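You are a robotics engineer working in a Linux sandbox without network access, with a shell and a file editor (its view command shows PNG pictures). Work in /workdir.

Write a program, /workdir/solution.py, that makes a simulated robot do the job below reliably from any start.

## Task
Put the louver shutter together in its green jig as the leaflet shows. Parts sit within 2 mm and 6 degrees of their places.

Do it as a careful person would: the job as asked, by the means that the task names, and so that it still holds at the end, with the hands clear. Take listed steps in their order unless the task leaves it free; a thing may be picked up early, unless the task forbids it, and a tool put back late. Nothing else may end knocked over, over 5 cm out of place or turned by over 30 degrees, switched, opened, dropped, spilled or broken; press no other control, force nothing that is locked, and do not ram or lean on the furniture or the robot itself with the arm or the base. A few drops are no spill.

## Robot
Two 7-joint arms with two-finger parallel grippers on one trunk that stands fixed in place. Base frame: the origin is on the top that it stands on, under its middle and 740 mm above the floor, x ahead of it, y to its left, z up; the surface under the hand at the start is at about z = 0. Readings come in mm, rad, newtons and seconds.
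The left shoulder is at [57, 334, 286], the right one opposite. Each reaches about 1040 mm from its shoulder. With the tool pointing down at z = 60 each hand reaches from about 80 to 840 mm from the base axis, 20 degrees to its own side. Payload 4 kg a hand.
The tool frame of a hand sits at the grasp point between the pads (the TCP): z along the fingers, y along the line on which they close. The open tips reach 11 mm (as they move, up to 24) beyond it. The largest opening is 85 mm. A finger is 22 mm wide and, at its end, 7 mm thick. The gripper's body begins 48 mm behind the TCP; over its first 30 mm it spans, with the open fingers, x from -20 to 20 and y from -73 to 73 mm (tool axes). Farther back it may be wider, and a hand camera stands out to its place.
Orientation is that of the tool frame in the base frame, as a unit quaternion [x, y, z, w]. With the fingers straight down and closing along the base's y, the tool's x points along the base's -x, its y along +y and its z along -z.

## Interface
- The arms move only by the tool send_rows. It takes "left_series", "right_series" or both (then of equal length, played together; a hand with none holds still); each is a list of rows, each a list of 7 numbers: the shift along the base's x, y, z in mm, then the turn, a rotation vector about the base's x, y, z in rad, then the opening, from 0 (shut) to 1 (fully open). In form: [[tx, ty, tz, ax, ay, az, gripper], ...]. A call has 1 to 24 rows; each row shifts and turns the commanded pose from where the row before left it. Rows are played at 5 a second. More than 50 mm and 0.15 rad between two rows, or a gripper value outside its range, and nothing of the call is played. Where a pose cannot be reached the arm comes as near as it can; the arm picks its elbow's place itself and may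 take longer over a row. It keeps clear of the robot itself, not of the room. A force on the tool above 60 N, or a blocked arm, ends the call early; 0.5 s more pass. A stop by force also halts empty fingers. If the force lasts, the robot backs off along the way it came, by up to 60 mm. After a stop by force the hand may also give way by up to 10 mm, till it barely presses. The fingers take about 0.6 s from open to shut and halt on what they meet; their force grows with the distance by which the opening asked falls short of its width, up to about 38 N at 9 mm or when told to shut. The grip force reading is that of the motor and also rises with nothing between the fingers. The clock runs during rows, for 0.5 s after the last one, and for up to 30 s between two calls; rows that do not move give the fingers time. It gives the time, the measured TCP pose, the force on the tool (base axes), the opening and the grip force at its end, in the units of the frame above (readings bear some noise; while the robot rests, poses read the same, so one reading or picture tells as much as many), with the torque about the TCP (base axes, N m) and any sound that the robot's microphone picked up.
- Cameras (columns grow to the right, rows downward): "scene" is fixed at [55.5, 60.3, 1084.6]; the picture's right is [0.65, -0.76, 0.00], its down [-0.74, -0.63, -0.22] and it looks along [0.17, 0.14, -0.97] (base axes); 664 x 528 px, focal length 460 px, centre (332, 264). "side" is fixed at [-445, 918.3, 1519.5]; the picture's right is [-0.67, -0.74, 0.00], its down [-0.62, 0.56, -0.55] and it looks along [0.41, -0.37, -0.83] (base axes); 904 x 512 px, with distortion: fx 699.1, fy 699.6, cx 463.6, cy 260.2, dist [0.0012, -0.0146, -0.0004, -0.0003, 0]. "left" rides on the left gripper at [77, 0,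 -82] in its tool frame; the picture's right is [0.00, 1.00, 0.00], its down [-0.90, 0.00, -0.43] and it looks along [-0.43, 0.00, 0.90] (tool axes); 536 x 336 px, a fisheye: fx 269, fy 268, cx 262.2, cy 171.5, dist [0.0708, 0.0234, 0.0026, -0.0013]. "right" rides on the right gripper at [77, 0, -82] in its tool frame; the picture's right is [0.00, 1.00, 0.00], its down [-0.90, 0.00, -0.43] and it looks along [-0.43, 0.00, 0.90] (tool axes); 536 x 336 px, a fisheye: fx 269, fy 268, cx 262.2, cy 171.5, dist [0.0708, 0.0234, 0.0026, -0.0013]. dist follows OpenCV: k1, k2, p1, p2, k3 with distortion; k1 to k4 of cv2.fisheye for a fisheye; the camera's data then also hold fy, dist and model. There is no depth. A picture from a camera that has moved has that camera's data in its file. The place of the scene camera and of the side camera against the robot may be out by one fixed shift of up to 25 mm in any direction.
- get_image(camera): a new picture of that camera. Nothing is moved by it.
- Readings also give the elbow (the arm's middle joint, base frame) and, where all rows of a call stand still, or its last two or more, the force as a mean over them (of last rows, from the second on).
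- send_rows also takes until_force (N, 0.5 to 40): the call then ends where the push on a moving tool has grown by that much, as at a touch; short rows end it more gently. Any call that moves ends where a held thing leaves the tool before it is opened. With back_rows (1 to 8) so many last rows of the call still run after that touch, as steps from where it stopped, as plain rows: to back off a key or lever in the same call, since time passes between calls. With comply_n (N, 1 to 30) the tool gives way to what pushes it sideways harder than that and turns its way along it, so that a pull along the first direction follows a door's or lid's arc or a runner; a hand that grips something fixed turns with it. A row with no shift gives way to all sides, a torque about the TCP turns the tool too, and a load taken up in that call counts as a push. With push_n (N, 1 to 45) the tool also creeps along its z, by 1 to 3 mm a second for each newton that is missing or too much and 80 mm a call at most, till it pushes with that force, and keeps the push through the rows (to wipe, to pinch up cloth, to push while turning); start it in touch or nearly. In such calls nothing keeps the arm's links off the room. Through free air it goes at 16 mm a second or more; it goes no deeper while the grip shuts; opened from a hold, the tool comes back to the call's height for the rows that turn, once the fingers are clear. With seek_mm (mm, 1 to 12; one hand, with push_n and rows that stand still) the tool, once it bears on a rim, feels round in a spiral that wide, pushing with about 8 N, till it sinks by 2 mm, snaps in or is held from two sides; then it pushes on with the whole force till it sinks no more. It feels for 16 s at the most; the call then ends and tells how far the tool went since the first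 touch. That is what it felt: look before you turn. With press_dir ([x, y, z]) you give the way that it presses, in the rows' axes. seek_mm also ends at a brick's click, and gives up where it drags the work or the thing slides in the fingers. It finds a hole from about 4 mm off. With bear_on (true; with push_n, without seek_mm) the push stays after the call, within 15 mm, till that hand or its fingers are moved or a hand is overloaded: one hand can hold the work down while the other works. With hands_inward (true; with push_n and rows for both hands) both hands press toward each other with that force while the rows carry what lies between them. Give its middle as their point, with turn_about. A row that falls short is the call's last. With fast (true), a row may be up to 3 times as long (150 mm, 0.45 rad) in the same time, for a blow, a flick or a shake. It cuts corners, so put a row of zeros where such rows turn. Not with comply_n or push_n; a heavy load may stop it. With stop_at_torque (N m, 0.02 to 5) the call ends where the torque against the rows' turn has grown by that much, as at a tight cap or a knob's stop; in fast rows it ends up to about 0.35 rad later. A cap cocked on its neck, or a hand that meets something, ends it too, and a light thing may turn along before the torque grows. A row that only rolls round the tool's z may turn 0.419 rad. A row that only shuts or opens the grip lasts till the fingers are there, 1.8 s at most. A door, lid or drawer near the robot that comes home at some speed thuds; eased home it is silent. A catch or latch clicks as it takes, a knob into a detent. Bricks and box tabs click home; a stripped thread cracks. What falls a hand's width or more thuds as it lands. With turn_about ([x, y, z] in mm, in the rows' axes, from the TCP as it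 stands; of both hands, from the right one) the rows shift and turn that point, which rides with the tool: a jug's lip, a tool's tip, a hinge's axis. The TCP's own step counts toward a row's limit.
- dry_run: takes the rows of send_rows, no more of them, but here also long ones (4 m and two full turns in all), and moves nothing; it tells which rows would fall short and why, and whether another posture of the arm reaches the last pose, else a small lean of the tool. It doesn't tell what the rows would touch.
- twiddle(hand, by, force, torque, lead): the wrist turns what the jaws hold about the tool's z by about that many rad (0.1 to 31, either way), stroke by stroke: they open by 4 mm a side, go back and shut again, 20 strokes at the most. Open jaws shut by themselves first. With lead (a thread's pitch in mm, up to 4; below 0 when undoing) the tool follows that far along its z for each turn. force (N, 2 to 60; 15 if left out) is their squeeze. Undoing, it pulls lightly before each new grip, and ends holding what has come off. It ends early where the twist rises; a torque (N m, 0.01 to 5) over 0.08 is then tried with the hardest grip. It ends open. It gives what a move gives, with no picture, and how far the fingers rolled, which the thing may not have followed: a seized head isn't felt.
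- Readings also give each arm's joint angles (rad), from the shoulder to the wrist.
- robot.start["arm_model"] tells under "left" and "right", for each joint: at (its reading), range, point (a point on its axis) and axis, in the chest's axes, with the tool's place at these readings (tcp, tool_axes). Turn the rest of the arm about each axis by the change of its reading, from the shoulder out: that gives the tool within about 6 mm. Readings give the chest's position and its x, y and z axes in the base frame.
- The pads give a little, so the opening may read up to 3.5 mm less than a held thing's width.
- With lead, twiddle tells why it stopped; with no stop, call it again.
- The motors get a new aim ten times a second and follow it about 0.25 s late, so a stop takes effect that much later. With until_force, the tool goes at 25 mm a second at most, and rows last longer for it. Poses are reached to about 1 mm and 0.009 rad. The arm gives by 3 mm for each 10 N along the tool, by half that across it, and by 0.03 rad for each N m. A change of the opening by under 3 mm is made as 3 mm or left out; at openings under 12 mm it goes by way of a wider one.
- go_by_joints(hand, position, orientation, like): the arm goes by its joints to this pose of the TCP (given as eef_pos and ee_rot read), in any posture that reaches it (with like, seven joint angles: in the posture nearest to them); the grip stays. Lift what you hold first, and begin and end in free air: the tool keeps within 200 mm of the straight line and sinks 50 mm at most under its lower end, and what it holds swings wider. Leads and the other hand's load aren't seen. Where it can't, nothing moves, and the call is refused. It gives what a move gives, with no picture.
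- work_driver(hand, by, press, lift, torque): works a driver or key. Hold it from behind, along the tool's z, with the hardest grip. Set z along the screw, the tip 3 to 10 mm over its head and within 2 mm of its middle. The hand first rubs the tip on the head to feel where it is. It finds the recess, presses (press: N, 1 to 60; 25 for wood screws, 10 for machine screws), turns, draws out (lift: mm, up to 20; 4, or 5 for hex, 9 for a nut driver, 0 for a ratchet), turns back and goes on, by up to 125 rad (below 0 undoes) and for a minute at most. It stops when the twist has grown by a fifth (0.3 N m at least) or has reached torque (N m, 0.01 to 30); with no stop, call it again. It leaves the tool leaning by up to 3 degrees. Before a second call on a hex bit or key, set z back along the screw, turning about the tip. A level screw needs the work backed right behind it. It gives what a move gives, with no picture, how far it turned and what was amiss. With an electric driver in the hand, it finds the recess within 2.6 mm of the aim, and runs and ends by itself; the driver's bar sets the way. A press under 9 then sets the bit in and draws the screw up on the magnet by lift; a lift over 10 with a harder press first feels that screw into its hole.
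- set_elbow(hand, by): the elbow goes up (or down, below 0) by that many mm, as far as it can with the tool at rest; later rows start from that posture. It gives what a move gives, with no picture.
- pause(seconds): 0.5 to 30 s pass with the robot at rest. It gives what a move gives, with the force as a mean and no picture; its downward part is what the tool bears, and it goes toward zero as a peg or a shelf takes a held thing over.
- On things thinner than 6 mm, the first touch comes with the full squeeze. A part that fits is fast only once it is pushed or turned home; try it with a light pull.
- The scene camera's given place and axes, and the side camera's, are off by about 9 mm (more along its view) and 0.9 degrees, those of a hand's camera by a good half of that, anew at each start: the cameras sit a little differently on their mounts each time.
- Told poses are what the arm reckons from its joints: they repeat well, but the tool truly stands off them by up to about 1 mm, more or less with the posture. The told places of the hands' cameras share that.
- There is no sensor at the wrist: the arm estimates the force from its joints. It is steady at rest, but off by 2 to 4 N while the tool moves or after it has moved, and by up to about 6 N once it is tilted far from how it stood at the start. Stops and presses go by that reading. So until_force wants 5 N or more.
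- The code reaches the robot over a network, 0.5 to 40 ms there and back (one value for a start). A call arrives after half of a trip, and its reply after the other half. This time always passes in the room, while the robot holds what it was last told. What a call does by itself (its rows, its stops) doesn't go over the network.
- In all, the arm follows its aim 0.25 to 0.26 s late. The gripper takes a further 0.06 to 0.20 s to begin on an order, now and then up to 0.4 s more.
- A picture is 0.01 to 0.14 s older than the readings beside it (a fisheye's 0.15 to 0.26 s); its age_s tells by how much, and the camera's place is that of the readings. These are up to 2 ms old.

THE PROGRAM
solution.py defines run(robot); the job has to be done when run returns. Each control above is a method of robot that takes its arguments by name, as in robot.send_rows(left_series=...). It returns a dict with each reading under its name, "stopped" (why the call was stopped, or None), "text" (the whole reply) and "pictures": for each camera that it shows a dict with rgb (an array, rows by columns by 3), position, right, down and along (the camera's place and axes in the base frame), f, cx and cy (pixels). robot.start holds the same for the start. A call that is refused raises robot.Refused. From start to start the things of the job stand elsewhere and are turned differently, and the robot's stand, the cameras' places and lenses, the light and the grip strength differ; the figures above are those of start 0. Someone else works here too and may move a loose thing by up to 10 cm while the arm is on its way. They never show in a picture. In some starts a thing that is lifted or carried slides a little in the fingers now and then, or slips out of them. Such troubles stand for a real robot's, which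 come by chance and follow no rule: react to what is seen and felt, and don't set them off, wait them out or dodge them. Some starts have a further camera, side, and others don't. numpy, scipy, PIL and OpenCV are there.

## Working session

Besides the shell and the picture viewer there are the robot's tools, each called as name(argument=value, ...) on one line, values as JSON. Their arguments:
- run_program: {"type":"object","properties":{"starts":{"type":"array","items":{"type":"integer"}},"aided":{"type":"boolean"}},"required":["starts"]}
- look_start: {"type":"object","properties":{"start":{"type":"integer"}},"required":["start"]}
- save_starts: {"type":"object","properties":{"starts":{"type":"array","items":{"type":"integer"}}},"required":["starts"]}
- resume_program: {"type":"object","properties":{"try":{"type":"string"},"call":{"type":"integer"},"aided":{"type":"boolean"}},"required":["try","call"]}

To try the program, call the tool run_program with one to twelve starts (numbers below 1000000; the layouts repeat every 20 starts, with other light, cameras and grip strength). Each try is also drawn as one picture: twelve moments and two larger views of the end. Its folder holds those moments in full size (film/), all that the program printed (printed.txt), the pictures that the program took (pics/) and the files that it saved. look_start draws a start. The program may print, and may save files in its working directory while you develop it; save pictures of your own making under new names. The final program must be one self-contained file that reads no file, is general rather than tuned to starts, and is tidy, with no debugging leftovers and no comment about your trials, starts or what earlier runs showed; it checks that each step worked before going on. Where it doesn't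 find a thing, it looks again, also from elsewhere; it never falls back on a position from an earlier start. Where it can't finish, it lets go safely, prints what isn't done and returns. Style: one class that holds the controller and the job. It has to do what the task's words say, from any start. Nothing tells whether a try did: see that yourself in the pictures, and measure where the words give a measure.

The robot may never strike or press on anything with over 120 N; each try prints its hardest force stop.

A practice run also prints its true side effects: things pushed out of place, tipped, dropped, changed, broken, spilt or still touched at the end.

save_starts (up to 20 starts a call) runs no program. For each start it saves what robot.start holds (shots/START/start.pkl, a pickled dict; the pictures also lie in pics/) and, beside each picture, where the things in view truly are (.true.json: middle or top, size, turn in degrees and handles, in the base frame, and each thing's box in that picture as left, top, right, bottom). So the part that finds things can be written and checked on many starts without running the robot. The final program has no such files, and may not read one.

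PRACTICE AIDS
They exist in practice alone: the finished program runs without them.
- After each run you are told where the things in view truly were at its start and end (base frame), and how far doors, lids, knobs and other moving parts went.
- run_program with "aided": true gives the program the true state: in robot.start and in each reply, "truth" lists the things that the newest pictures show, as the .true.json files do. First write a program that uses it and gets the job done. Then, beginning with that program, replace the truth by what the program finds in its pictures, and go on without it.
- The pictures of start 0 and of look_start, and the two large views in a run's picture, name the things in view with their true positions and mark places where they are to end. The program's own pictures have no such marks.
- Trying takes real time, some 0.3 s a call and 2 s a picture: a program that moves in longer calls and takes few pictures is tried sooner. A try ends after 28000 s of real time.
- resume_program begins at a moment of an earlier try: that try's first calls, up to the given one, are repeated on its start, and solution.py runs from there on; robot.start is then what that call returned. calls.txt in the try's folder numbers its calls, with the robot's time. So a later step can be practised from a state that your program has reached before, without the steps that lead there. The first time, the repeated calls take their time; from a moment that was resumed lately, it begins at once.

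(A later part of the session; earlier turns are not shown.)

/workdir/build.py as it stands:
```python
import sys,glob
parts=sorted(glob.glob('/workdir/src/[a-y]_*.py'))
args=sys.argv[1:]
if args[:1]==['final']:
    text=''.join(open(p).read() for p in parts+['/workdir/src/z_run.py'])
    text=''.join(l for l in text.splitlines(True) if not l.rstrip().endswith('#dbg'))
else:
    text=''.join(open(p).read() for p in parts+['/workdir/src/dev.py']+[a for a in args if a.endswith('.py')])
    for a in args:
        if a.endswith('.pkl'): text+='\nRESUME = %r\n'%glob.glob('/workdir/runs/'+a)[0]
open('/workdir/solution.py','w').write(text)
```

```bash
cd /workdir && sed -n 1,300p src/e_class.py
```

```text
# ---------------------------------------------------------------- the controller and the job

TABLE_AREA = ((0, 780), (-660, 800))
SURVEY_HEIGHT = 320.0
SURVEY_STATIONS = ((480, 140, 250), (310, 10, 175), (480, 320, 120), (520, 470, 190), (360, 620, 260))
SWEEP_CHANGES = ((0, 0, 0), (-30, 60, -35), (20, -70, 35))
LOOK_HEIGHT = 56.0
DETOUR_SPOTS = 60
WORST_PLAN = 50.0
PRESS_FORCE = 32.0
ATTEMPTS = 6
USUAL_JOINTS = [0.0, 0.3, 0.0, 1.5, 0.0, 1.4]
MAX_ROWS = 24
FRAME_KINDS = ("hinge stile", "plain stile", "rail")


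class ShutterAssembly:
    """Builds the shutter; a step that cannot be done raises RuntimeError."""

    def __init__(self, robot):
        self.robot = robot
        self.reading = robot.start
        self.opening = {hand: FULL_OPENING for hand in HANDS}
        self.mount = {hand: Record(pose=np.eye(4), table=None) for hand in HANDS}
        self.roll_sense = {hand: np.sign(np.dot(arm["axis"][6], arm["tool_axes"][2]))
                           for hand, arm in robot.start["arm_model"].items() if hand in HANDS}
        self.held = {hand: None for hand in HANDS}
        self.active = None
        self.sweeps = 0
        self.jig = None
        self.fixtures = []
        self.loose = []
        self.places = leaflet_places()

    def seated(self):
        return [place.item for place in self.places if place.item]

    def things(self):
        return self.fixtures + self.seated() + self.loose

    # ------------------------------------------------------------ moving

    def tool(self, hand):
        pose = shift(*self.reading[hand + "_eef_pos"])
        pose[:3, :3] = Rotation.from_quat(self.reading[hand + "_ee_rot"]).as_matrix()
        return pose

    def rows(self, hand, poses):
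        share = self.opening[hand] / FULL_OPENING
        return [[*offset(a, b).tolist(), share] for a, b in zip([self.tool(hand)] + poses, poses)]

    def follow(self, hand, poses, **options):
        """Play the poses; tells whether the tool arrived without a stop."""
        rows = self.rows(hand, poses)
        for first in range(0, len(rows), MAX_ROWS):
            series = rows[first:first + MAX_ROWS]
            self.reading = self.robot.send_rows(**{hand + "_series": series}, **options)
            distance, angle = gap(self.tool(hand), poses[first + len(series) - 1])
            if self.reading["stopped"] or distance > 8 or angle > 4:
                return False
        return True

    def arm_bodies(self, hand):
        tool, elbow = self.tool(hand), np.array(self.reading[hand + "_elbow"])
        return [(tool, gripper_boxes(self.reading[hand + "_width"])), limb(shoulder(hand), elbow, 55),
                limb(elbow, transform(tool, -WRIST_TO_TCP * Z), 50)]

    def obstacles(self, hand, but=None, arm=True):
        """What this hand and its load have to keep clear of, with or without the other arm."""
        room = bodies([item for item in self.things() if not but or item.key is not but.key])
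        room.append((UPRIGHT, np.r_[TRUNK, TABLE]))
        return solids(room + arm * self.arm_bodies(other(hand)))

    def within_reach(self, hand, path):
        """Whether the arm can follow the path from where it is."""
        arm = posture(hand, [self.tool(hand)] + path)
        rolls = np.unwrap(arm.roll, period=360)
        joint = self.roll_sense[hand] * np.degrees(self.reading[hand + "_joint angles"][6])
        rolls += 360 * round((joint - rolls[0]) / 360)
        return (np.abs(rolls).max() <= max(ROLL_LIMIT, abs(rolls[0])) + 10
                and arm.strain.max() < max(1, arm.strain[0]) + 0.1)

    def route(self, hand, goal):
        """A free path to the goal, as low and as direct as the room allows; None without one."""
        start, scene, load = self.tool(hand), self.obstacles(hand), self.held[hand]
        points, stride = gripper_skin(self.opening[hand]), 24.0 if load else 35.0
        if load:
            points = np.r_[points, transform(load.grip, skin(SHAPES[load.kind].boxes, 9))]
        ends = [(end, clearance(transform(end, points), scene) - 2) for end in (start, goal)]

        def free(pose):
            margin = min(14, *(room + 0.1 * gap(end, pose)[0] for end, room in ends))
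            return clearance(transform(pose, points), scene, 15) > margin

        for course, long_way in itertools.product(courses(start, goal, points), (False, True)):
            path = []
            for leg, (first, last) in enumerate(zip(course, course[1:])):
                yaw = heading(first, last)
                if max(gap(first, last)) > 0.01:
                    path += blend(first, last, yaw - np.copysign(360, yaw) * (long_way and leg == 2), stride)
            if self.within_reach(hand, path) and all(map(free, path)):
                return path or [goal]
        return None

    def travel(self, hand, goal):
        path = self.route(hand, goal)
        if path is None:
            raise RuntimeError(f"the {hand} hand has no free way to {goal[:3, 3].round()}")
        if not self.follow(hand, path):
            raise RuntimeError(f"the {hand} hand did not get through: {self.reading['stopped']}")
        droop = posture(hand, goal).elbow[0] - self.reading[hand + "_elbow"][2]
        if droop > 10:
            self.reading = self.robot.set_elbow(hand=hand, by=float(droop))
            print('  elbow', round(droop), np.degrees(self.reading[hand + '_joint angles']).round(), offset(goal, self.tool(hand)).round(2))  #dbg

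    def rise(self, hand, height):
        """Take the tool straight up, and the arm out of a posture that leans backward."""
        self.slide(hand, max(height - self.tool(hand)[2, 3], 0) * Z, 25.0)
        joints = self.reading[hand + "_joint angles"]
        if joints[1] < 0:
            self.slide(hand, max(SURVEY_HEIGHT - self.tool(hand)[2, 3], 0) * Z, 25.0)
            self.reading = self.robot.go_by_joints(hand=hand, position=list(self.reading[hand + "_eef_pos"]),
                                                   orientation=list(self.reading[hand + "_ee_rot"]),
                                                   like=USUAL_JOINTS + [joints[6]])
            print('  unflipped', np.degrees(self.reading[hand + '_joint angles']).round())  #dbg

    def park(self, hand):
        rest = shift(420, 580 * SIDE[hand], SURVEY_HEIGHT) @ spin(Z, 200 * SIDE[hand]) @ DOWN
        if gap(self.tool(hand), rest)[0] > 120:
            self.travel(hand, rest)

    def take_over(self, hand):
        self.park(other(hand))
        self.active = hand

    # ------------------------------------------------------------ looking

    def picture(self, hand):
        self.reading = self.robot.pause(seconds=0.5)
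        picture = self.robot.get_image(camera=hand)["pictures"][hand]
        own = gripper_boxes(self.reading[hand + "_width"])[:-BOXES_BEHIND_CAMERA]
        screens = [(self.tool(hand), own), (np.eye(4), TRUNK)] + self.arm_bodies(other(hand))
        screens += bodies([item for item in self.fixtures if item.kind == "leaflet"])
        return make_view(picture, self.mount[hand], screens)

    def pictures_from(self, hand, poses):
        """A picture from each of the tool poses that the hand can get to."""
        views = []
        for pose in poses:
            if effort(hand, pose) < np.inf:
                self.take_over(hand)
                if self.route(hand, pose):
                    self.travel(hand, pose)
                    views.append(self.picture(hand))
        return views

    def sweep(self):
        """Pictures of the whole table from both hands, each time from somewhat other places."""
        dx, dy, turn = SWEEP_CHANGES[self.sweeps % len(SWEEP_CHANGES)]
        self.sweeps += 1
        return [view for hand in HANDS for view in self.pictures_from(
            hand, [shift(x + dx, (y + dy) * SIDE[hand], SURVEY_HEIGHT) @ spin(Z, (yaw + turn) * SIDE[hand]) @ DOWN
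                   for x, y, yaw in SURVEY_STATIONS])]

    def look_round(self, hand, centre):
        """Close pictures of a point on the table from three sides."""
        home = np.degrees(np.arctan2(*(shoulder(hand) - centre)[1::-1]))
        poses = []
        for turn, height in ((-110, 200), (0, 150), (110, 200)):
            choices = [shift(*centre[:2], height) @ spin(Z, home) @ spin(Y, lean) @ spin(Z, turn) @ DOWN
                       for lean in (0, -15, 15, -30, 30)]
            poses += [pose for pose in choices if effort(hand, pose) < 4][:1]
        return self.pictures_from(hand, poses)

    def calibrate(self, views, reaches):
        """Fit the jig together with the true places of the cameras on the hands."""
        unknowns = [resting(self.jig, 20)] + [unknown(mount, 10, 1) for mount in self.mount.values()]
        for kind, stage in zip(("jig plate", "jig"), reaches):
            self.jig.kind = kind
            fit(views, [self.jig], self.things(), unknowns, stage)
            unknowns += [unknown(view.drift, 0.4, 0.06) for view in views]
            for view in views:
                mask_screens(view)

    def survey(self):
        """Find the jig, calibrate on it, and find all else on the table."""
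        if self.jig: return  #dbg
        for hand in HANDS:
            self.rise(hand, SURVEY_HEIGHT)
        views = []
        for _ in SWEEP_CHANGES:
            views += self.sweep()
            for mount in self.mount.values():
                mount.table = table_colour([view for view in views if view.mount is mount])
            self.jig = find_jig(views, TABLE_AREA)
            if self.jig:
                break
        else:
            raise RuntimeError("the jig is not to be seen")
        self.calibrate(views, [(14, 9, 6), (4,)])
        leaflet = find_leaflet(views, self.jig)
        self.fixtures = [self.jig, leaflet, thing("wall", shift(leaflet.pose[0, 3]))]
        for view in views:
            view.screens += bodies([leaflet])
            view.drift.pose = np.eye(4)
        for hand in HANDS[::-1]:
            views += self.look_round(hand, self.jig.pose[:3, 3])
        self.calibrate(views, [(10, 6, 4), (4, 3, 2, 2)])
        print('jig', pv(self.jig.pose), 'leaflet', pv(leaflet.pose), round(leaflet.evidence, 2), [pv(m.pose) for m in self.mount.values()])  #dbg
        self.take_stock(views, TABLE_AREA)
        if self.missing():
            self.take_stock(views + self.sweep(), TABLE_AREA)

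    def missing(self):
        """The kinds of the parts that are still needed but have no known place, one for each."""
        needed = Counter(place.kind for place in self.places if not place.item)
        return needed - Counter(item.kind for item in self.loose + [*filter(None, self.held.values())])

    def take_stock(self, views, area):
        """Forget the loose parts that are gone from their places, and look for the missing ones."""
        for item in list(self.loose):
            near = [view for view in nearest_views(views, item) if shown(view, item) > 0.7]
            if len(near) > 1:
                fit(near, [item], self.things(), [resting(item, 1.5)], (3, 2))
                if evidence(near, item, self.things()) < 0.5:
                    print('  gone', item.kind, pv(item.pose), round(evidence(near, item, self.things()), 2))  #dbg
                    self.loose.remove(item)
        unseen = {"rack", "peg block"} - {item.kind for item in self.fixtures}
        for item in recognise(views, area, FIXTURES, unseen | {"full " + kind for kind in unseen}, self.things()):
            if item.kind == "full rack":
                item.kind = "rack"
                self.loose += [thing("slat", item.pose @ place) for place in RACK_PLACES]
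            self.fixtures.append(item)
        found = recognise(views, area, LOOSE_PARTS, self.missing(), self.things())
        for item in sorted(found, key=lambda item: -item.evidence):
            print('  found', item.kind, pv(item.pose), round(item.evidence, 2), item.kind in self.missing())  #dbg
            if item.kind in self.missing():
                self.loose.append(item)

    def search(self, centre):
        """Take stock round the point, and of the whole table if parts are missing after that."""
        views = []
        for hand in sorted(HANDS, key=lambda hand: hand != self.active):
            views += self.look_round(hand, centre)
            if len(views) > 1:
                self.take_stock(views, [(middle - 280, middle + 280) for middle in centre[:2]])
                if not self.missing():
                    return
        self.take_stock(views + self.sweep(), TABLE_AREA)

    def measure(self, view, item, guesses, spread):
        """Fit a part and the frame in the jig to one view; tells how well the part is confirmed."""
        best_fit(view, spread, self.things(), guesses, (10, 6, 3))
        frame = [bar for bar in self.seated() if bar.kind in FRAME_KINDS and bar is not item]
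        unknowns = [spread, unknown(view.drift, 0.5, 0.08)]
        unknowns += [unknown(bar, (0.4, 0.4, 0.05), (0.01, 0.01, 0.2)) for bar in frame]
        fit([view], [item, self.jig] + frame, self.things(), unknowns, (3, 2))
        return evidence([view], item, self.things())

    # ------------------------------------------------------------ planning a grip

    def best_stance(self, hand, tools, width, way, scene, shortfalls, bound):
        """The best of equivalent tool poses at which the fingers shut on or open from a part.

        The tool comes and goes along `way`. Gives None if none costs less than the bound.
        """
        lowest = (tools[:, 2, :3] @ gripper_skin(width + 4).T).min(1) + tools[:, 2, 3]
        tools = tools[(lowest > 0) & (tools[:, 2, 2] < -0.6)]
        if not len(tools):
            return None
        best, efforts = None, np.maximum(effort(hand, tools), effort(hand, shift(*50 * way) @ tools))
        for n, shortfall, play in itertools.product(np.argsort(efforts), shortfalls, (5, 3.5, 2)):
            cost = efforts[n] + 0.08 * (shortfall - shortfalls[0]) + 0.15 * (5 - play) ** 2
            for rise in (0, 20, 50):
                if cost < bound:
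                    pose = moved(tools[n], (shortfall + rise) * way)
                    cost += crowding(clearance(transform(pose, gripper_skin(width + 2 * play)), scene, 8))
            if cost < bound:
                bound = cost
                best = Record(cost=cost, tool=tools[n], width=width, opening=width + 2 * play, shortfall=shortfall)
        return best

    def pick_options(self, items):
        """All ways to take hold of one of the items, the cheapest first; earlier items are preferred."""
        options = []
        for (rank, item), hand in itertools.product(enumerate(items), HANDS):
            scene, cost = self.obstacles(hand, but=item, arm=False), rank + 0.3 * (hand != self.active)
            options += [Record(item=item, hand=hand, grip=grip, scene=scene, pick=None, cost=cost + grip.cost)
                        for grip in PARTS[item.kind].grips]
        return sorted(options, key=lambda option: option.cost)

    def plan_move(self, options, goal, way, shortfalls=(0,), bound=WORST_PLAN):
        """The option that best brings its part to the goal, with the stances at both ends; None without one."""
        best = None
        for option in options:
            spare, grip = bound - option.cost - 0.2, option.grip
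            if spare <= 0:
                break
```

```bash
cd /workdir && sed -n 301,600p src/e_class.py; cat src/dev.py src/z_run.py; cat ed.py world.py one.py lib.py
```

```text
            tools = PARTS[option.item.kind].alike @ grip.tool
            if option.pick is None:
                option.pick = self.best_stance(option.hand, option.item.pose @ tools, grip.width, Z,
                                               option.scene, (0,), spare) or False
            drop = option.pick and self.best_stance(option.hand, goal @ tools, grip.width, way,
                                                    option.scene, shortfalls, spare - option.pick.cost)
            if drop:
                bound = option.cost + option.pick.cost + drop.cost
                best = Record(item=option.item, hand=option.hand, pick=option.pick, drop=drop, cost=bound)
        return best

    def free_spots(self, item, near):
        """Poses with room round the part, among the things on the table or in the empty jig; the nearest first."""
        table = Delaunay([known.pose[:2, 3] for known in self.things() if known.kind != "wall"])
        grounds = [shift(*point) for point in itertools.product(range(200, 560, 45), range(-540, 660, 45))
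                   if table.find_simplex(point) >= 0]
        if item.kind in FRAME_KINDS:
            grounds += [self.jig.pose @ shift(x, y, JIG_PAD) for x in (-25, 25) for y in (-50, 0, 50)]
        grounds.sort(key=lambda ground: np.hypot(ground[0, 3] - 380, ground[1, 3] - near[1]))
        scene = solids(bodies([known for known in self.things() if known is not item]) + [(UPRIGHT, TRUNK)])
        points = skin(SHAPES[item.kind].boxes, 15)
        for ground, yaw, rest in itertools.product(grounds, range(0, 360, 30), PARTS[item.kind].rests):
            pose = ground @ spin(Z, yaw) @ rest
            if clearance(transform(pose, points) + 20 * Z, scene) > 19:
                yield pose

    def plan_detour(self, item, goal, shortfalls):
        """The first leg of the best way to the goal over a free spot; None without one."""
        best, bound, options = None, WORST_PLAN, self.pick_options([item])
        for spot in itertools.islice(self.free_spots(item, (item.pose + goal)[:3, 3] / 2), DETOUR_SPOTS):
            first = self.plan_move(options, spot, Z, bound=bound)
            if first:
                onward = self.pick_options([Record(**{**vars(item), "pose": spot})])
                second = self.plan_move(onward, goal, goal[:3, 2], shortfalls, bound - first.cost)
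                if second:
                    best, bound = first, first.cost + second.cost
        return best

    # ------------------------------------------------------------ handling a part

    def set_opening(self, hand, opening):
        self.opening[hand] = opening
        self.follow(hand, [self.tool(hand)] * 3)

    def trim(self, hand, goal):
        """Bring the tool as near to a close goal as the steps of the arm's aim allow."""
        for _ in range(4):
            miss = offset(self.tool(hand), goal) / AIM_STEP
            step = np.trunc(miss + 0.43 * np.sign(miss)) * AIM_STEP
            if not step.any():
                break
            end = moved(self.tool(hand), step[:3], step[3:])
            if not self.follow(hand, blend(self.tool(hand), end, stride=15) + [end]):
                raise RuntimeError(f"the {hand} hand fell short: {self.reading['stopped']}")

    def slide(self, hand, step, stride=14.0, **options):
        """Shift the tool along a straight line; tells whether it got all the way."""
        tool = self.tool(hand)
        return self.follow(hand, blend(tool, moved(tool, step), stride=stride), **options)

    def holds(self, hand, width):
        return max(width - 4.5, 1.2) < self.reading[hand + "_width"] < width + 2

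    def pick(self, plan, least_evidence):
        hand, item = plan.hand, plan.item
        grip = inverse(item.pose) @ plan.pick.tool
        rise = LOOK_HEIGHT - transform(plan.pick.tool, gripper_skin(plan.pick.opening))[:, 2].min()
        self.take_over(hand)
        self.opening[hand] = plan.pick.opening + 20
        self.travel(hand, moved(plan.pick.tool, rise * Z))
        view = self.picture(hand)
        before = item.pose  #dbg
        fit([view], [item], self.things(), [resting(item, 3)], (10, 6, 3, 2))
        seen = evidence([view], item, self.things())
        print('  look', round(seen, 2), pv(item.pose), 'moved', offset(before, item.pose)[:3].round(1), self.robot.true(item))  #dbg
        self.loose.remove(item)
        if seen < least_evidence:
            raise RuntimeError(f"the {item.kind} is not where it was")
        goal = item.pose @ grip
        self.opening[hand] = plan.pick.opening
        self.trim(hand, moved(goal, (self.tool(hand)[2, 3] - goal[2, 3]) * Z))
        self.slide(hand, (goal[2, 3] - self.tool(hand)[2, 3]) * Z, 5.0, until_force=10)
        if gap(self.tool(hand), goal)[0] > 3:
            raise RuntimeError(f"the fingers met something beside the {item.kind}")
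        self.set_opening(hand, 0.0)
        print('  gripped', self.reading[hand + '_width'], self.reading[hand + '_grip_force'], self.reading[hand + '_ft_force'], pv(inverse(goal) @ self.tool(hand)))  #dbg
        if not self.holds(hand, plan.pick.width):
            self.set_opening(hand, plan.pick.opening)
            raise RuntimeError(f"the fingers did not get the {item.kind}")
        item.grip, item.width = inverse(grip), plan.pick.width
        self.held[hand] = item
        if not self.slide(hand, (rise + 5) * Z):
            raise RuntimeError(f"the {item.kind} did not come up: {self.reading['stopped']}")

    def put_down(self, hand, stance):
        """Set the load on the table and leave it there."""
        item = self.held[hand]
        self.travel(hand, moved(stance.tool, 45 * Z))
        self.slide(hand, -25 * Z, 5.0, until_force=8)
        self.slide(hand, (stance.tool[2, 3] - 1.5 - self.tool(hand)[2, 3]) * Z, 2.0, until_force=8)
        self.set_opening(hand, stance.opening)
        item.pose, self.held[hand] = stance.tool @ item.grip, None
        self.loose.append(item)
        self.slide(hand, 50 * Z)

    def put_aside(self, hand):
        item = self.held[hand]
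        scene = self.obstacles(hand, arm=False)
        for spot in self.free_spots(item, self.tool(hand)[:3, 3]):
            tools = spot @ PARTS[item.kind].alike @ inverse(item.grip)
            stance = self.best_stance(hand, tools, item.width, Z, scene, (0,), 6.0)
            if stance and self.route(hand, moved(stance.tool, 45 * Z)):
                return self.put_down(hand, stance)
        raise RuntimeError(f"there is no room for the {item.kind}")

    def measure_load(self, hand):
        """Find how the part sits in the fingers."""
        item, view, tool = self.held[hand], self.picture(hand), self.tool(hand)
        if not self.holds(hand, item.width):
            raise RuntimeError(f"the {item.kind} slipped out of the hand")
        for scale in (1, 2.5):
            guesses = [tool @ shift(x * scale, 0, z * scale) @ spin(Y, pivot * scale) @ item.grip
                       for x, z in ((0, 0), (0, 4), (4, 0), (-4, 0)) for pivot in (0, -4, 4, -8, 8)]
            item.pose = guesses[0]
            play = (1, 0.5, 2.5) if item.kind == "peg" else (2, 1, 3)
            spread = unknown(item, np.multiply(play, (scale, 1, scale)), (1, 3 * scale, 1), tool[:3, :3])
            seen = self.measure(view, item, guesses, spread)
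            print('  in hand', round(seen, 2), pv(inverse(item.grip) @ inverse(tool) @ item.pose), self.reading[hand + '_width'], self.robot.true(item))  #dbg
            if seen > 0.4:
                item.grip = inverse(tool) @ item.pose
                return

    def insert(self, hand, goal, grip, stages):
        """Lower the load toward the goal in stages; tells whether it got through them.

        A stage shifts and tilts the load along the goal's x and y, and then lowers it to a height.
        """
        def height():
            return (inverse(goal) @ self.tool(hand) @ grip)[2, 3]

        for x, y, tilt, low in stages:
            self.trim(hand, goal @ shift(x, y, height()) @ spin(Y, tilt) @ inverse(grip))
            before = pv(inverse(goal) @ self.tool(hand) @ grip)  #dbg
            self.slide(hand, (low - height()) * goal[:3, 2], 1.3, until_force=12)
            print('  insert', before, '->', pv(inverse(goal) @ self.tool(hand) @ grip), self.reading[hand + '_ft_force'])  #dbg
            if height() > max(low, 0) + 2.5:
                return False
        return True

    def feel_for_hole(self, hand):
        """Let the load, which bears on a rim, feel round for its hole; tells whether it sank in."""
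        start = self.tool(hand)
        self.follow(hand, [start] * 2, push_n=10, seek_mm=5, press_dir=[0, 0, -1])
        print('  seek', offset(start, self.tool(hand))[:3].round(1), self.reading['text'][-300:].split('chest')[0])  #dbg
        return start[2, 3] - self.tool(hand)[2, 3] > 6

    def seat(self, plan, place):
        """Put the load into its place and let it go."""
        hand, item, kind = plan.hand, plan.item, PARTS[place.kind]
        goal, low = matching_pose(place, self.jig), plan.drop.shortfall
        way, turn = goal[:3, 2], inverse(goal) @ plan.drop.tool @ item.grip
        aside = 11 * (item.kind == "peg") * plan.drop.tool[:3, 1]
        hover = moved(plan.drop.tool, (kind.entry + kind.hover) * way + aside)
        self.travel(hand, hover)
        for side in (1, -1, 1, -1):
            self.measure_load(hand)
            goal = matching_pose(place, self.jig)
            stages = [(x * side, y, tilt * side, height) for x, y, tilt, height in kind.stages]
            done = self.insert(hand, goal, item.grip @ inverse(turn), stages + [(0, 0, 0, low or -1.5)])
            if item.kind == "peg":
                done = done or self.feel_for_hole(hand)
            elif done:
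                self.measure_load(hand)
                ends = np.outer((-1, 1), X) * SHAPES[item.kind].boxes[0, 1]
                done = transform(inverse(goal) @ self.tool(hand) @ item.grip, ends)[:, 2].max() < low + 5.5
            if done:
                break
            self.slide(hand, (hover - self.tool(hand))[:3, 3] @ way * way)
            self.slide(hand, aside)
        else:
            raise RuntimeError("it does not go in")
        self.set_opening(hand, plan.drop.opening)
        item.pose, item.stray = goal @ turn, False
        self.held[hand], place.item = None, item
        self.slide(hand, (45 - low) * way)

    def station_over(self, hand, height):
        """A pose of the tool at that height over where it is, as upright as the arm allows."""
        tool = moved(self.tool(hand), (height - self.tool(hand)[2, 3]) * Z)
        stations = [upright(tool, share) for share in (1, 0.75, 0.5, 0.25, 0)]
        return next((pose for pose in stations if effort(hand, pose) < np.inf), tool)

    def standing_height(self, hand, place):
        """Look at a seated part; tells how high it stands over its place, infinite if it is not there."""
        item, goal = place.item, matching_pose(place, self.jig)
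        self.travel(hand, self.station_over(hand, 100))
        home = moved(item.pose, goal[:3, 3] - item.pose[:3, 3])
        guesses = [moved(home, rise * goal[:3, 2]) for rise in np.arange(0, PARTS[place.kind].entry, 2.5)]
        item.pose = home
        seen = self.measure(self.picture(hand), item, guesses, unknown(item, (1, 1, 8), (1, 1, 1), goal[:3, :3]))
        print('  confirm', round(seen, 2), pv(inverse(self.jig.pose @ place.pose) @ nearest_alike(item, self.jig.pose @ place.pose)), self.robot.true(item))  #dbg
        return (inverse(goal) @ item.pose)[2, 3] if seen > 0.45 else np.inf

    def press(self, hand, place, height):
        """Push home with the shut fingers a part that stands that high; tells how high it is felt to end."""
        goal, half = matching_pose(place, self.jig), SHAPES[place.kind].boxes[:, 1].max(0)
        top = transform(goal, (half[2] + height / 2) * Z)
        top[2] = goal[2, 3] + np.abs(goal[2, :3]) @ half
        tool = self.station_over(hand, 100)
        tips = transform(tool, gripper_skin(0.0))
        tool = moved(tool, top - tips[tips[:, 2] < tips[:, 2].min() + 1].mean(0))
        self.opening[hand] = 0.0
        self.travel(hand, moved(tool, (height + 8) * Z))
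        self.trim(hand, moved(tool, (height + 8) * Z))
        self.slide(hand, -(height + 8 + 10) * Z, 1.5, until_force=PRESS_FORCE)
        felt = self.tool(hand)[2, 3] - tool[2, 3]
        print('  press', round(felt, 1), self.reading[hand + '_ft_force'], self.robot.true(place.item))  #dbg
        self.slide(hand, 30 * Z)
        return felt

    def confirm(self, hand, place):
        """Make sure that a part which was let go is home; pegs are a push fit."""
        if place.kind == "peg":
            height = self.press(hand, place, PARTS["peg"].shortfalls[0])
        else:
            height = self.standing_height(hand, place)
            if 2 < height < np.inf:
                self.press(hand, place, height)
                height = self.standing_height(hand, place)
        if abs(height) > 3:
            place.item = None
            raise RuntimeError("it is not in its place")

    # ------------------------------------------------------------ the job

    def bring(self, place, least_evidence):
        """Take a part to the place, over a free spot if no one grip serves at both ends."""
        goal, shortfalls = matching_pose(place, self.jig), PARTS[place.kind].shortfalls
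        for _ in range(3):
            items = sorted((item for item in self.loose if item.kind == place.kind),
                           key=lambda item: gap(item.pose, goal)[0])
            if not items:
                raise RuntimeError(f"no {place.kind} is to be seen")
            t0 = _time.process_time()  #dbg
            direct = self.plan_move(self.pick_options(items), goal, goal[:3, 2], shortfalls)
            plan = direct or next(filter(None, (self.plan_detour(item, goal, shortfalls) for item in items)), None)
            if not plan:
                break
            print(place.name, 'call', self.robot.n, plan.hand, 'direct' if plan is direct else 'DETOUR to ' + pv(plan.drop.tool), 'cost %.1f %.1f %.1f' % (plan.cost, plan.pick.cost, plan.drop.cost), 'grip', pv(inverse(plan.item.pose) @ plan.pick.tool), plan.pick.opening, plan.drop.opening, plan.drop.shortfall, 'cpu %.1f' % (_time.process_time() - t0))  #dbg
            self.pick(plan, least_evidence)
            if plan is direct:
                self.seat(plan, place)
                return self.confirm(plan.hand, place)
            self.put_down(plan.hand, plan.drop)
        raise RuntimeError("there is no way to bring it")

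    def free_hands(self):
        """Put down what is held, and lift the hands clear of the work."""
        for hand, item in self.held.items():
            if item:
                self.set_opening(hand, 0.0)
                if not self.holds(hand, item.width):
                    self.held[hand] = None
            self.rise(hand, 110)
            if self.held[hand]:
                self.put_aside(hand)

    def fill(self, place):
        """Get a part into the place; after a mishap, take stock where it happened and try again."""
        mishap = None
        for _ in range(ATTEMPTS):
            try:
                if mishap is not None:
                    self.free_hands()
                    self.search(mishap)
                return self.bring(place, SURE if mishap is None else 0.4)
            except (RuntimeError, self.robot.Refused) as trouble:
                print(f"{place.name}: {trouble}")
                self.robot.mishap(self)  #dbg
                mishap = self.tool(self.active)[:3, 3]
        raise RuntimeError(f"{place.name} could not be put in")

    def run(self):
        try:
            self.survey()
            for place in self.places:
                if place.item: continue  #dbg
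                self.robot.checkpoint(self)  #dbg
                self.fill(place)
        except (RuntimeError, self.robot.Refused) as trouble:
            print(f"Giving up: {trouble}.")
        try:
            self.free_hands()
            for hand in HANDS:
                self.park(hand)
        except (RuntimeError, self.robot.Refused) as trouble:
            print(f"The hands are not parked: {trouble}.")
        empty = [place.name for place in self.places if not place.item]
        print("Not done: " + ", ".join(empty) if empty else "The shutter is together.")


# ======== development harness (not part of the final file)
import pickle as _pickle, time as _time, traceback as _tb


import builtins as _b
_log = open('log.txt', 'w')


def print(*a):
    _b.print(*a, file=_log, flush=True)
    if not (str(a[0]).startswith('  ') or 'call' in a[1:2] or a[0] == 'jig'): _b.print(*a)


class _Recorder:
    def __init__(s, robot):
        s._r = robot; s.start = robot.start; s.Refused = robot.Refused; s.n = 0; s.t0 = _time.time(); s.truth = None
        s._f = open('replies.pkl', 'wb'); s._dump('start', {}, robot.start)

    def _dump(s, name, kw, r):
        if isinstance(r, dict):
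            r = dict(r)
            r['pictures'] = {k: dict(p, rgb=cv2.imencode('.png', p['rgb'])[1]) for k, p in (r.get('pictures') or {}).items() if k in HANDS}
        _pickle.dump((name, kw, r), s._f); s._f.flush()

    def true(s, item):
        near = [t for t in getattr(s, 'truth', None) or [] if item.kind.split()[-1] in t['name']]
        if not near: return ''
        t = min(near, key=lambda t: np.linalg.norm(item.pose[:3, 3] - t['centre']))
        d = np.array(t['centre']) - item.pose[:3, 3] + (item.kind == 'hinge stile') * 2.75 * item.pose[:3, 1]
        return 'true-est %s tilt %s' % ((d @ item.pose[:3, :3]).round(1), t['tilt']) if np.linalg.norm(d) < 25 else ''

    def checkpoint(s, job):
        _pickle.dump({k: v for k, v in vars(job).items() if k not in ('robot', 'reading')}, open('state_%03d.pkl' % s.n, 'wb'))

    def mishap(s, job):
        s.checkpoint(job); kinds = set(job.missing()) | {i.kind for i in job.held.values() if i}
        print('MISHAP at call', s.n, job.active, pv(job.tool(job.active)), kinds)

    def __getattr__(s, name):
        f = getattr(s._r, name)
        def call(**kw):
            try:
                r = f(**kw)
            except s.Refused as e:
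                s._dump(name, kw, 'REFUSED ' + str(e)); print('REFUSED', name, e); raise
            s.n += 1; s._dump(name, kw, r); s.truth = r.get('truth')
            if r.get('stopped'): print('   [%d]' % s.n, r['stopped'][:90])
            return r
        return call


def run(robot):
    rec = _Recorder(robot)
    if 'RESUME' in globals():
        job = ShutterAssembly.__new__(ShutterAssembly)
        vars(job).update(_pickle.load(open(RESUME, 'rb')), robot=rec, reading=robot.start)
        rec.n = int(RESUME[-7:-4])
        if 'left_eef_pos' not in job.reading:
            job.reading = rec.pause(seconds=0.5)
    else:
        job = ShutterAssembly(rec)
    try:
        experiment(job) if 'experiment' in globals() else job.run()
    except Exception:
        print(_tb.format_exc())
    print('calls', rec.n, 'real', round(_time.time() - rec.t0), 'cpu', round(_time.process_time()), 'robot t', job.reading['t'])


def run(robot):
    ShutterAssembly(robot).run()
def cut(path,a,b,new):
    t=open(path).read(); i=t.index(a); j=t.index(b,i) if b else len(t); open(path,'w').write(t[:i]+new+t[j:])
def sub(path,old,new):
    t=open(path).read(); assert old in t,(path,old); open(path,'w').write(t.replace(old,new))
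A,B,C,D,E=('/workdir/src/'+n for n in ('a_geometry.py','b_vision.py','c_detect.py','d_parts.py','e_class.py'))
# a job whose model is filled from the truth of a saved start
from lib import *
import json,os
def truth(s):
    out=[]
    for f in glob.glob(f'shots/{s}/pics/*.true.json'):
        for t in json.load(open(f))['things']:
            if not any(t['name']==o['name'] and np.linalg.norm(np.subtract(t['centre'],o['centre']))<3 for o in out): out.append(t)
    return out
def as_thing(t):
    k={'shutter rail':'rail','cover strip':'cover','corner peg':'peg','louver slat':'slat'}.get(t['name'],t['name'])
    p=shift(*t['centre'])@spin(Z,t['yaw']+90*(k in('rail','slat')))
    if k=='hinge stile': p=p@shift(0,2.75)
    if k=='cover': p[2,3]=4.5
    if k=='peg' and t['centre'][2]<8: p=shift(*t['centre'][:2],4.85)@spin(Z,t['yaw']+90)@spin(Y,90)
    return thing(k,p)
def world(s):
    class R: start=pickle.load(open(f'shots/{s}/start.pkl','rb')); n=0
    job=ShutterAssembly(R); T=[as_thing(t) for t in truth(s)]
    top=max((t.pose[:3,3] for t in T if t.kind=='slat'),key=lambda p:p[1])
    J=np.array([top[0]+35,top[1]-84+330]); J[1]=min(range(-80,221,50),key=lambda y:abs(y-J[1]-10))
    job.jig=thing('jig',shift(*J,12)); rack=thing('rack',shift(*(J+(-35,-330))))
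    job.fixtures=[job.jig,thing('leaflet',shift(J[0]+214,J[1],6)@spin(Y,30)),thing('wall',shift(J[0]+214)),rack,thing('peg block',shift(*(J+(170,-90))))]
    job.loose=[t for t in T if t.kind!='slat']+[thing('slat',rack.pose@p) for p in RACK_PLACES]
    return job
if __name__=='__main__':
  for s in map(int,sys.argv[1:]):
    job=world(s); line=f'{s} J{job.jig.pose[:2,3].astype(int)} n{len(job.loose)}:'; t0=time.time()
    for place in job.places[:int(os.environ.get("N",17))]:
        items=[i for i in job.loose if i.kind==place.kind]; goal=matching_pose(place,job.jig)
        plan=job.plan_move(job.pick_options(items),goal,goal[:3,2],PARTS[place.kind].shortfalls)
        if not plan:
            plan=job.plan_detour(items[0],goal,PARTS[place.kind].shortfalls)
            if plan:
                plan.item.pose=plan.drop.tool@inverse(plan.pick.tool)@plan.item.pose; line+=' [%s%.0f %s]'%(plan.hand[0].upper(),plan.cost,pv(plan.item.pose))
                plan=job.plan_move(job.pick_options(items),goal,goal[:3,2],PARTS[place.kind].shortfalls)
        if plan: line+=' %s%s%.0f'%(place.kind[:2],plan.hand[0].upper(),plan.cost)+('/%d'%plan.drop.shortfall if place.kind=='slat' else ''); job.active=plan.hand
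        else: line+=' %s--'%place.kind[:2]
        it=plan.item if plan else items[0] if items else None
        if it: job.loose.remove(it)
        place.item=thing(place.kind,goal)
    print(line,'%.0fs'%(time.time()-t0))
# rebuild the job and a view at one picture of a run
from lib import *
def at(run,call):
    log=load(run); d=sorted(glob.glob(f'runs/{run}*/'),key=len)[0]
    f=[f for f in sorted(glob.glob(d+'state_*.pkl')) if int(f[-7:-4])<=call][-1]
    job=ShutterAssembly.__new__(ShutterAssembly); vars(job).update(pickle.load(open(f,'rb')))
    class R:
        def pause(s,**k): return log[s.i-1][2]
        def get_image(s,**k): return log[s.i][2]
        def true(s,i): return ''
    job.robot=R()
    def view(i):
        assert log[i][0]=='get_image',[j for j in range(max(i-15,0),min(i+15,len(log))) if log[j][0]=='get_image']
        job.robot.i=i; return job.picture(log[i][1]['camera'])
    return job,log,view
import glob,pickle,sys,time
_time=time
for _p in sorted(glob.glob('/workdir/src/[a-y]_*.py')): exec(compile(open(_p).read(),_p,'exec'))
np.set_printoptions(precision=2,suppress=True,linewidth=170)
def load(run):
    out=[]; f=open(sorted(glob.glob(f"/workdir/runs/{run}*/replies.pkl"),key=lambda p:(len(p),p))[0],'rb')
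    while True:
        try: n,kw,r=pickle.load(f)
        except EOFError: return out
        if isinstance(r,dict):
            for p in r['pictures'].values(): p['rgb']=cv2.imdecode(p['rgb'],1)
        out.append((n,kw,r))
class End(Exception): pass
class Replay:
    class Refused(Exception): pass
    def __init__(s,run,stop=None): s.log=load(run); s.start=s.log[0][2]; s.n=0; s.stop=stop
    def checkpoint(s,job): pass
    def mishap(s,job): pass
    def true(s,item): return ''
    def __getattr__(s,name):
        def call(**kw):
            if s.n+1>=len(s.log) or s.n==s.stop: raise End()
            s.n+=1; n,k,r=s.log[s.n]
            if n!=name: raise End(f'diverged at {s.n}: {n} vs {name}')
            if isinstance(r,str): raise s.Refused(r)
            return r
        return call
def pv(p):
    return '(%.1f %.1f %.1f | %.1f %.1f %.1f)'%(*p[:3,3],*Rotation.from_matrix(p[:3,:3]).as_euler('xyz',degrees=True))
def draw(view,items,others=(),s=2,crop=None):
    im=cv2.resize(view.rgb[...,::-1].astype(np.uint8),None,fx=s,fy=s,interpolation=cv2.INTER_CUBIC)
    edge=cv2.Canny(cv2.resize((view.clear>.99).astype(np.uint8)*255,None,fx=s,fy=s),50,100)>0; im[edge]=(255,0,0)
    for m in match_all([view],list(items),list(others),2):
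        px=project(view,transform(m.item.pose,m.points))
        for a,w,e in zip(px,m.weights,m.error):
            cv2.circle(im,tuple(np.round((a+.5)*s-.5).astype(int)),1 if s>2 else 0,(0,255,255) if w>0 and abs(e)<1.2 else (255,0,255),-1)
    return im
```

```bash
cd /workdir && python3 build.py && python3 -c "import ast;ast.parse(open('solution.py').read())" && ls runs | tail -5 && df -h . | tail -1 && du -sh runs
```

```text
021_start12
021_start2
021_start4
021_start5
021_start6
/dev/vda        252G  2.6G   79G   4% /
793M	runs
```

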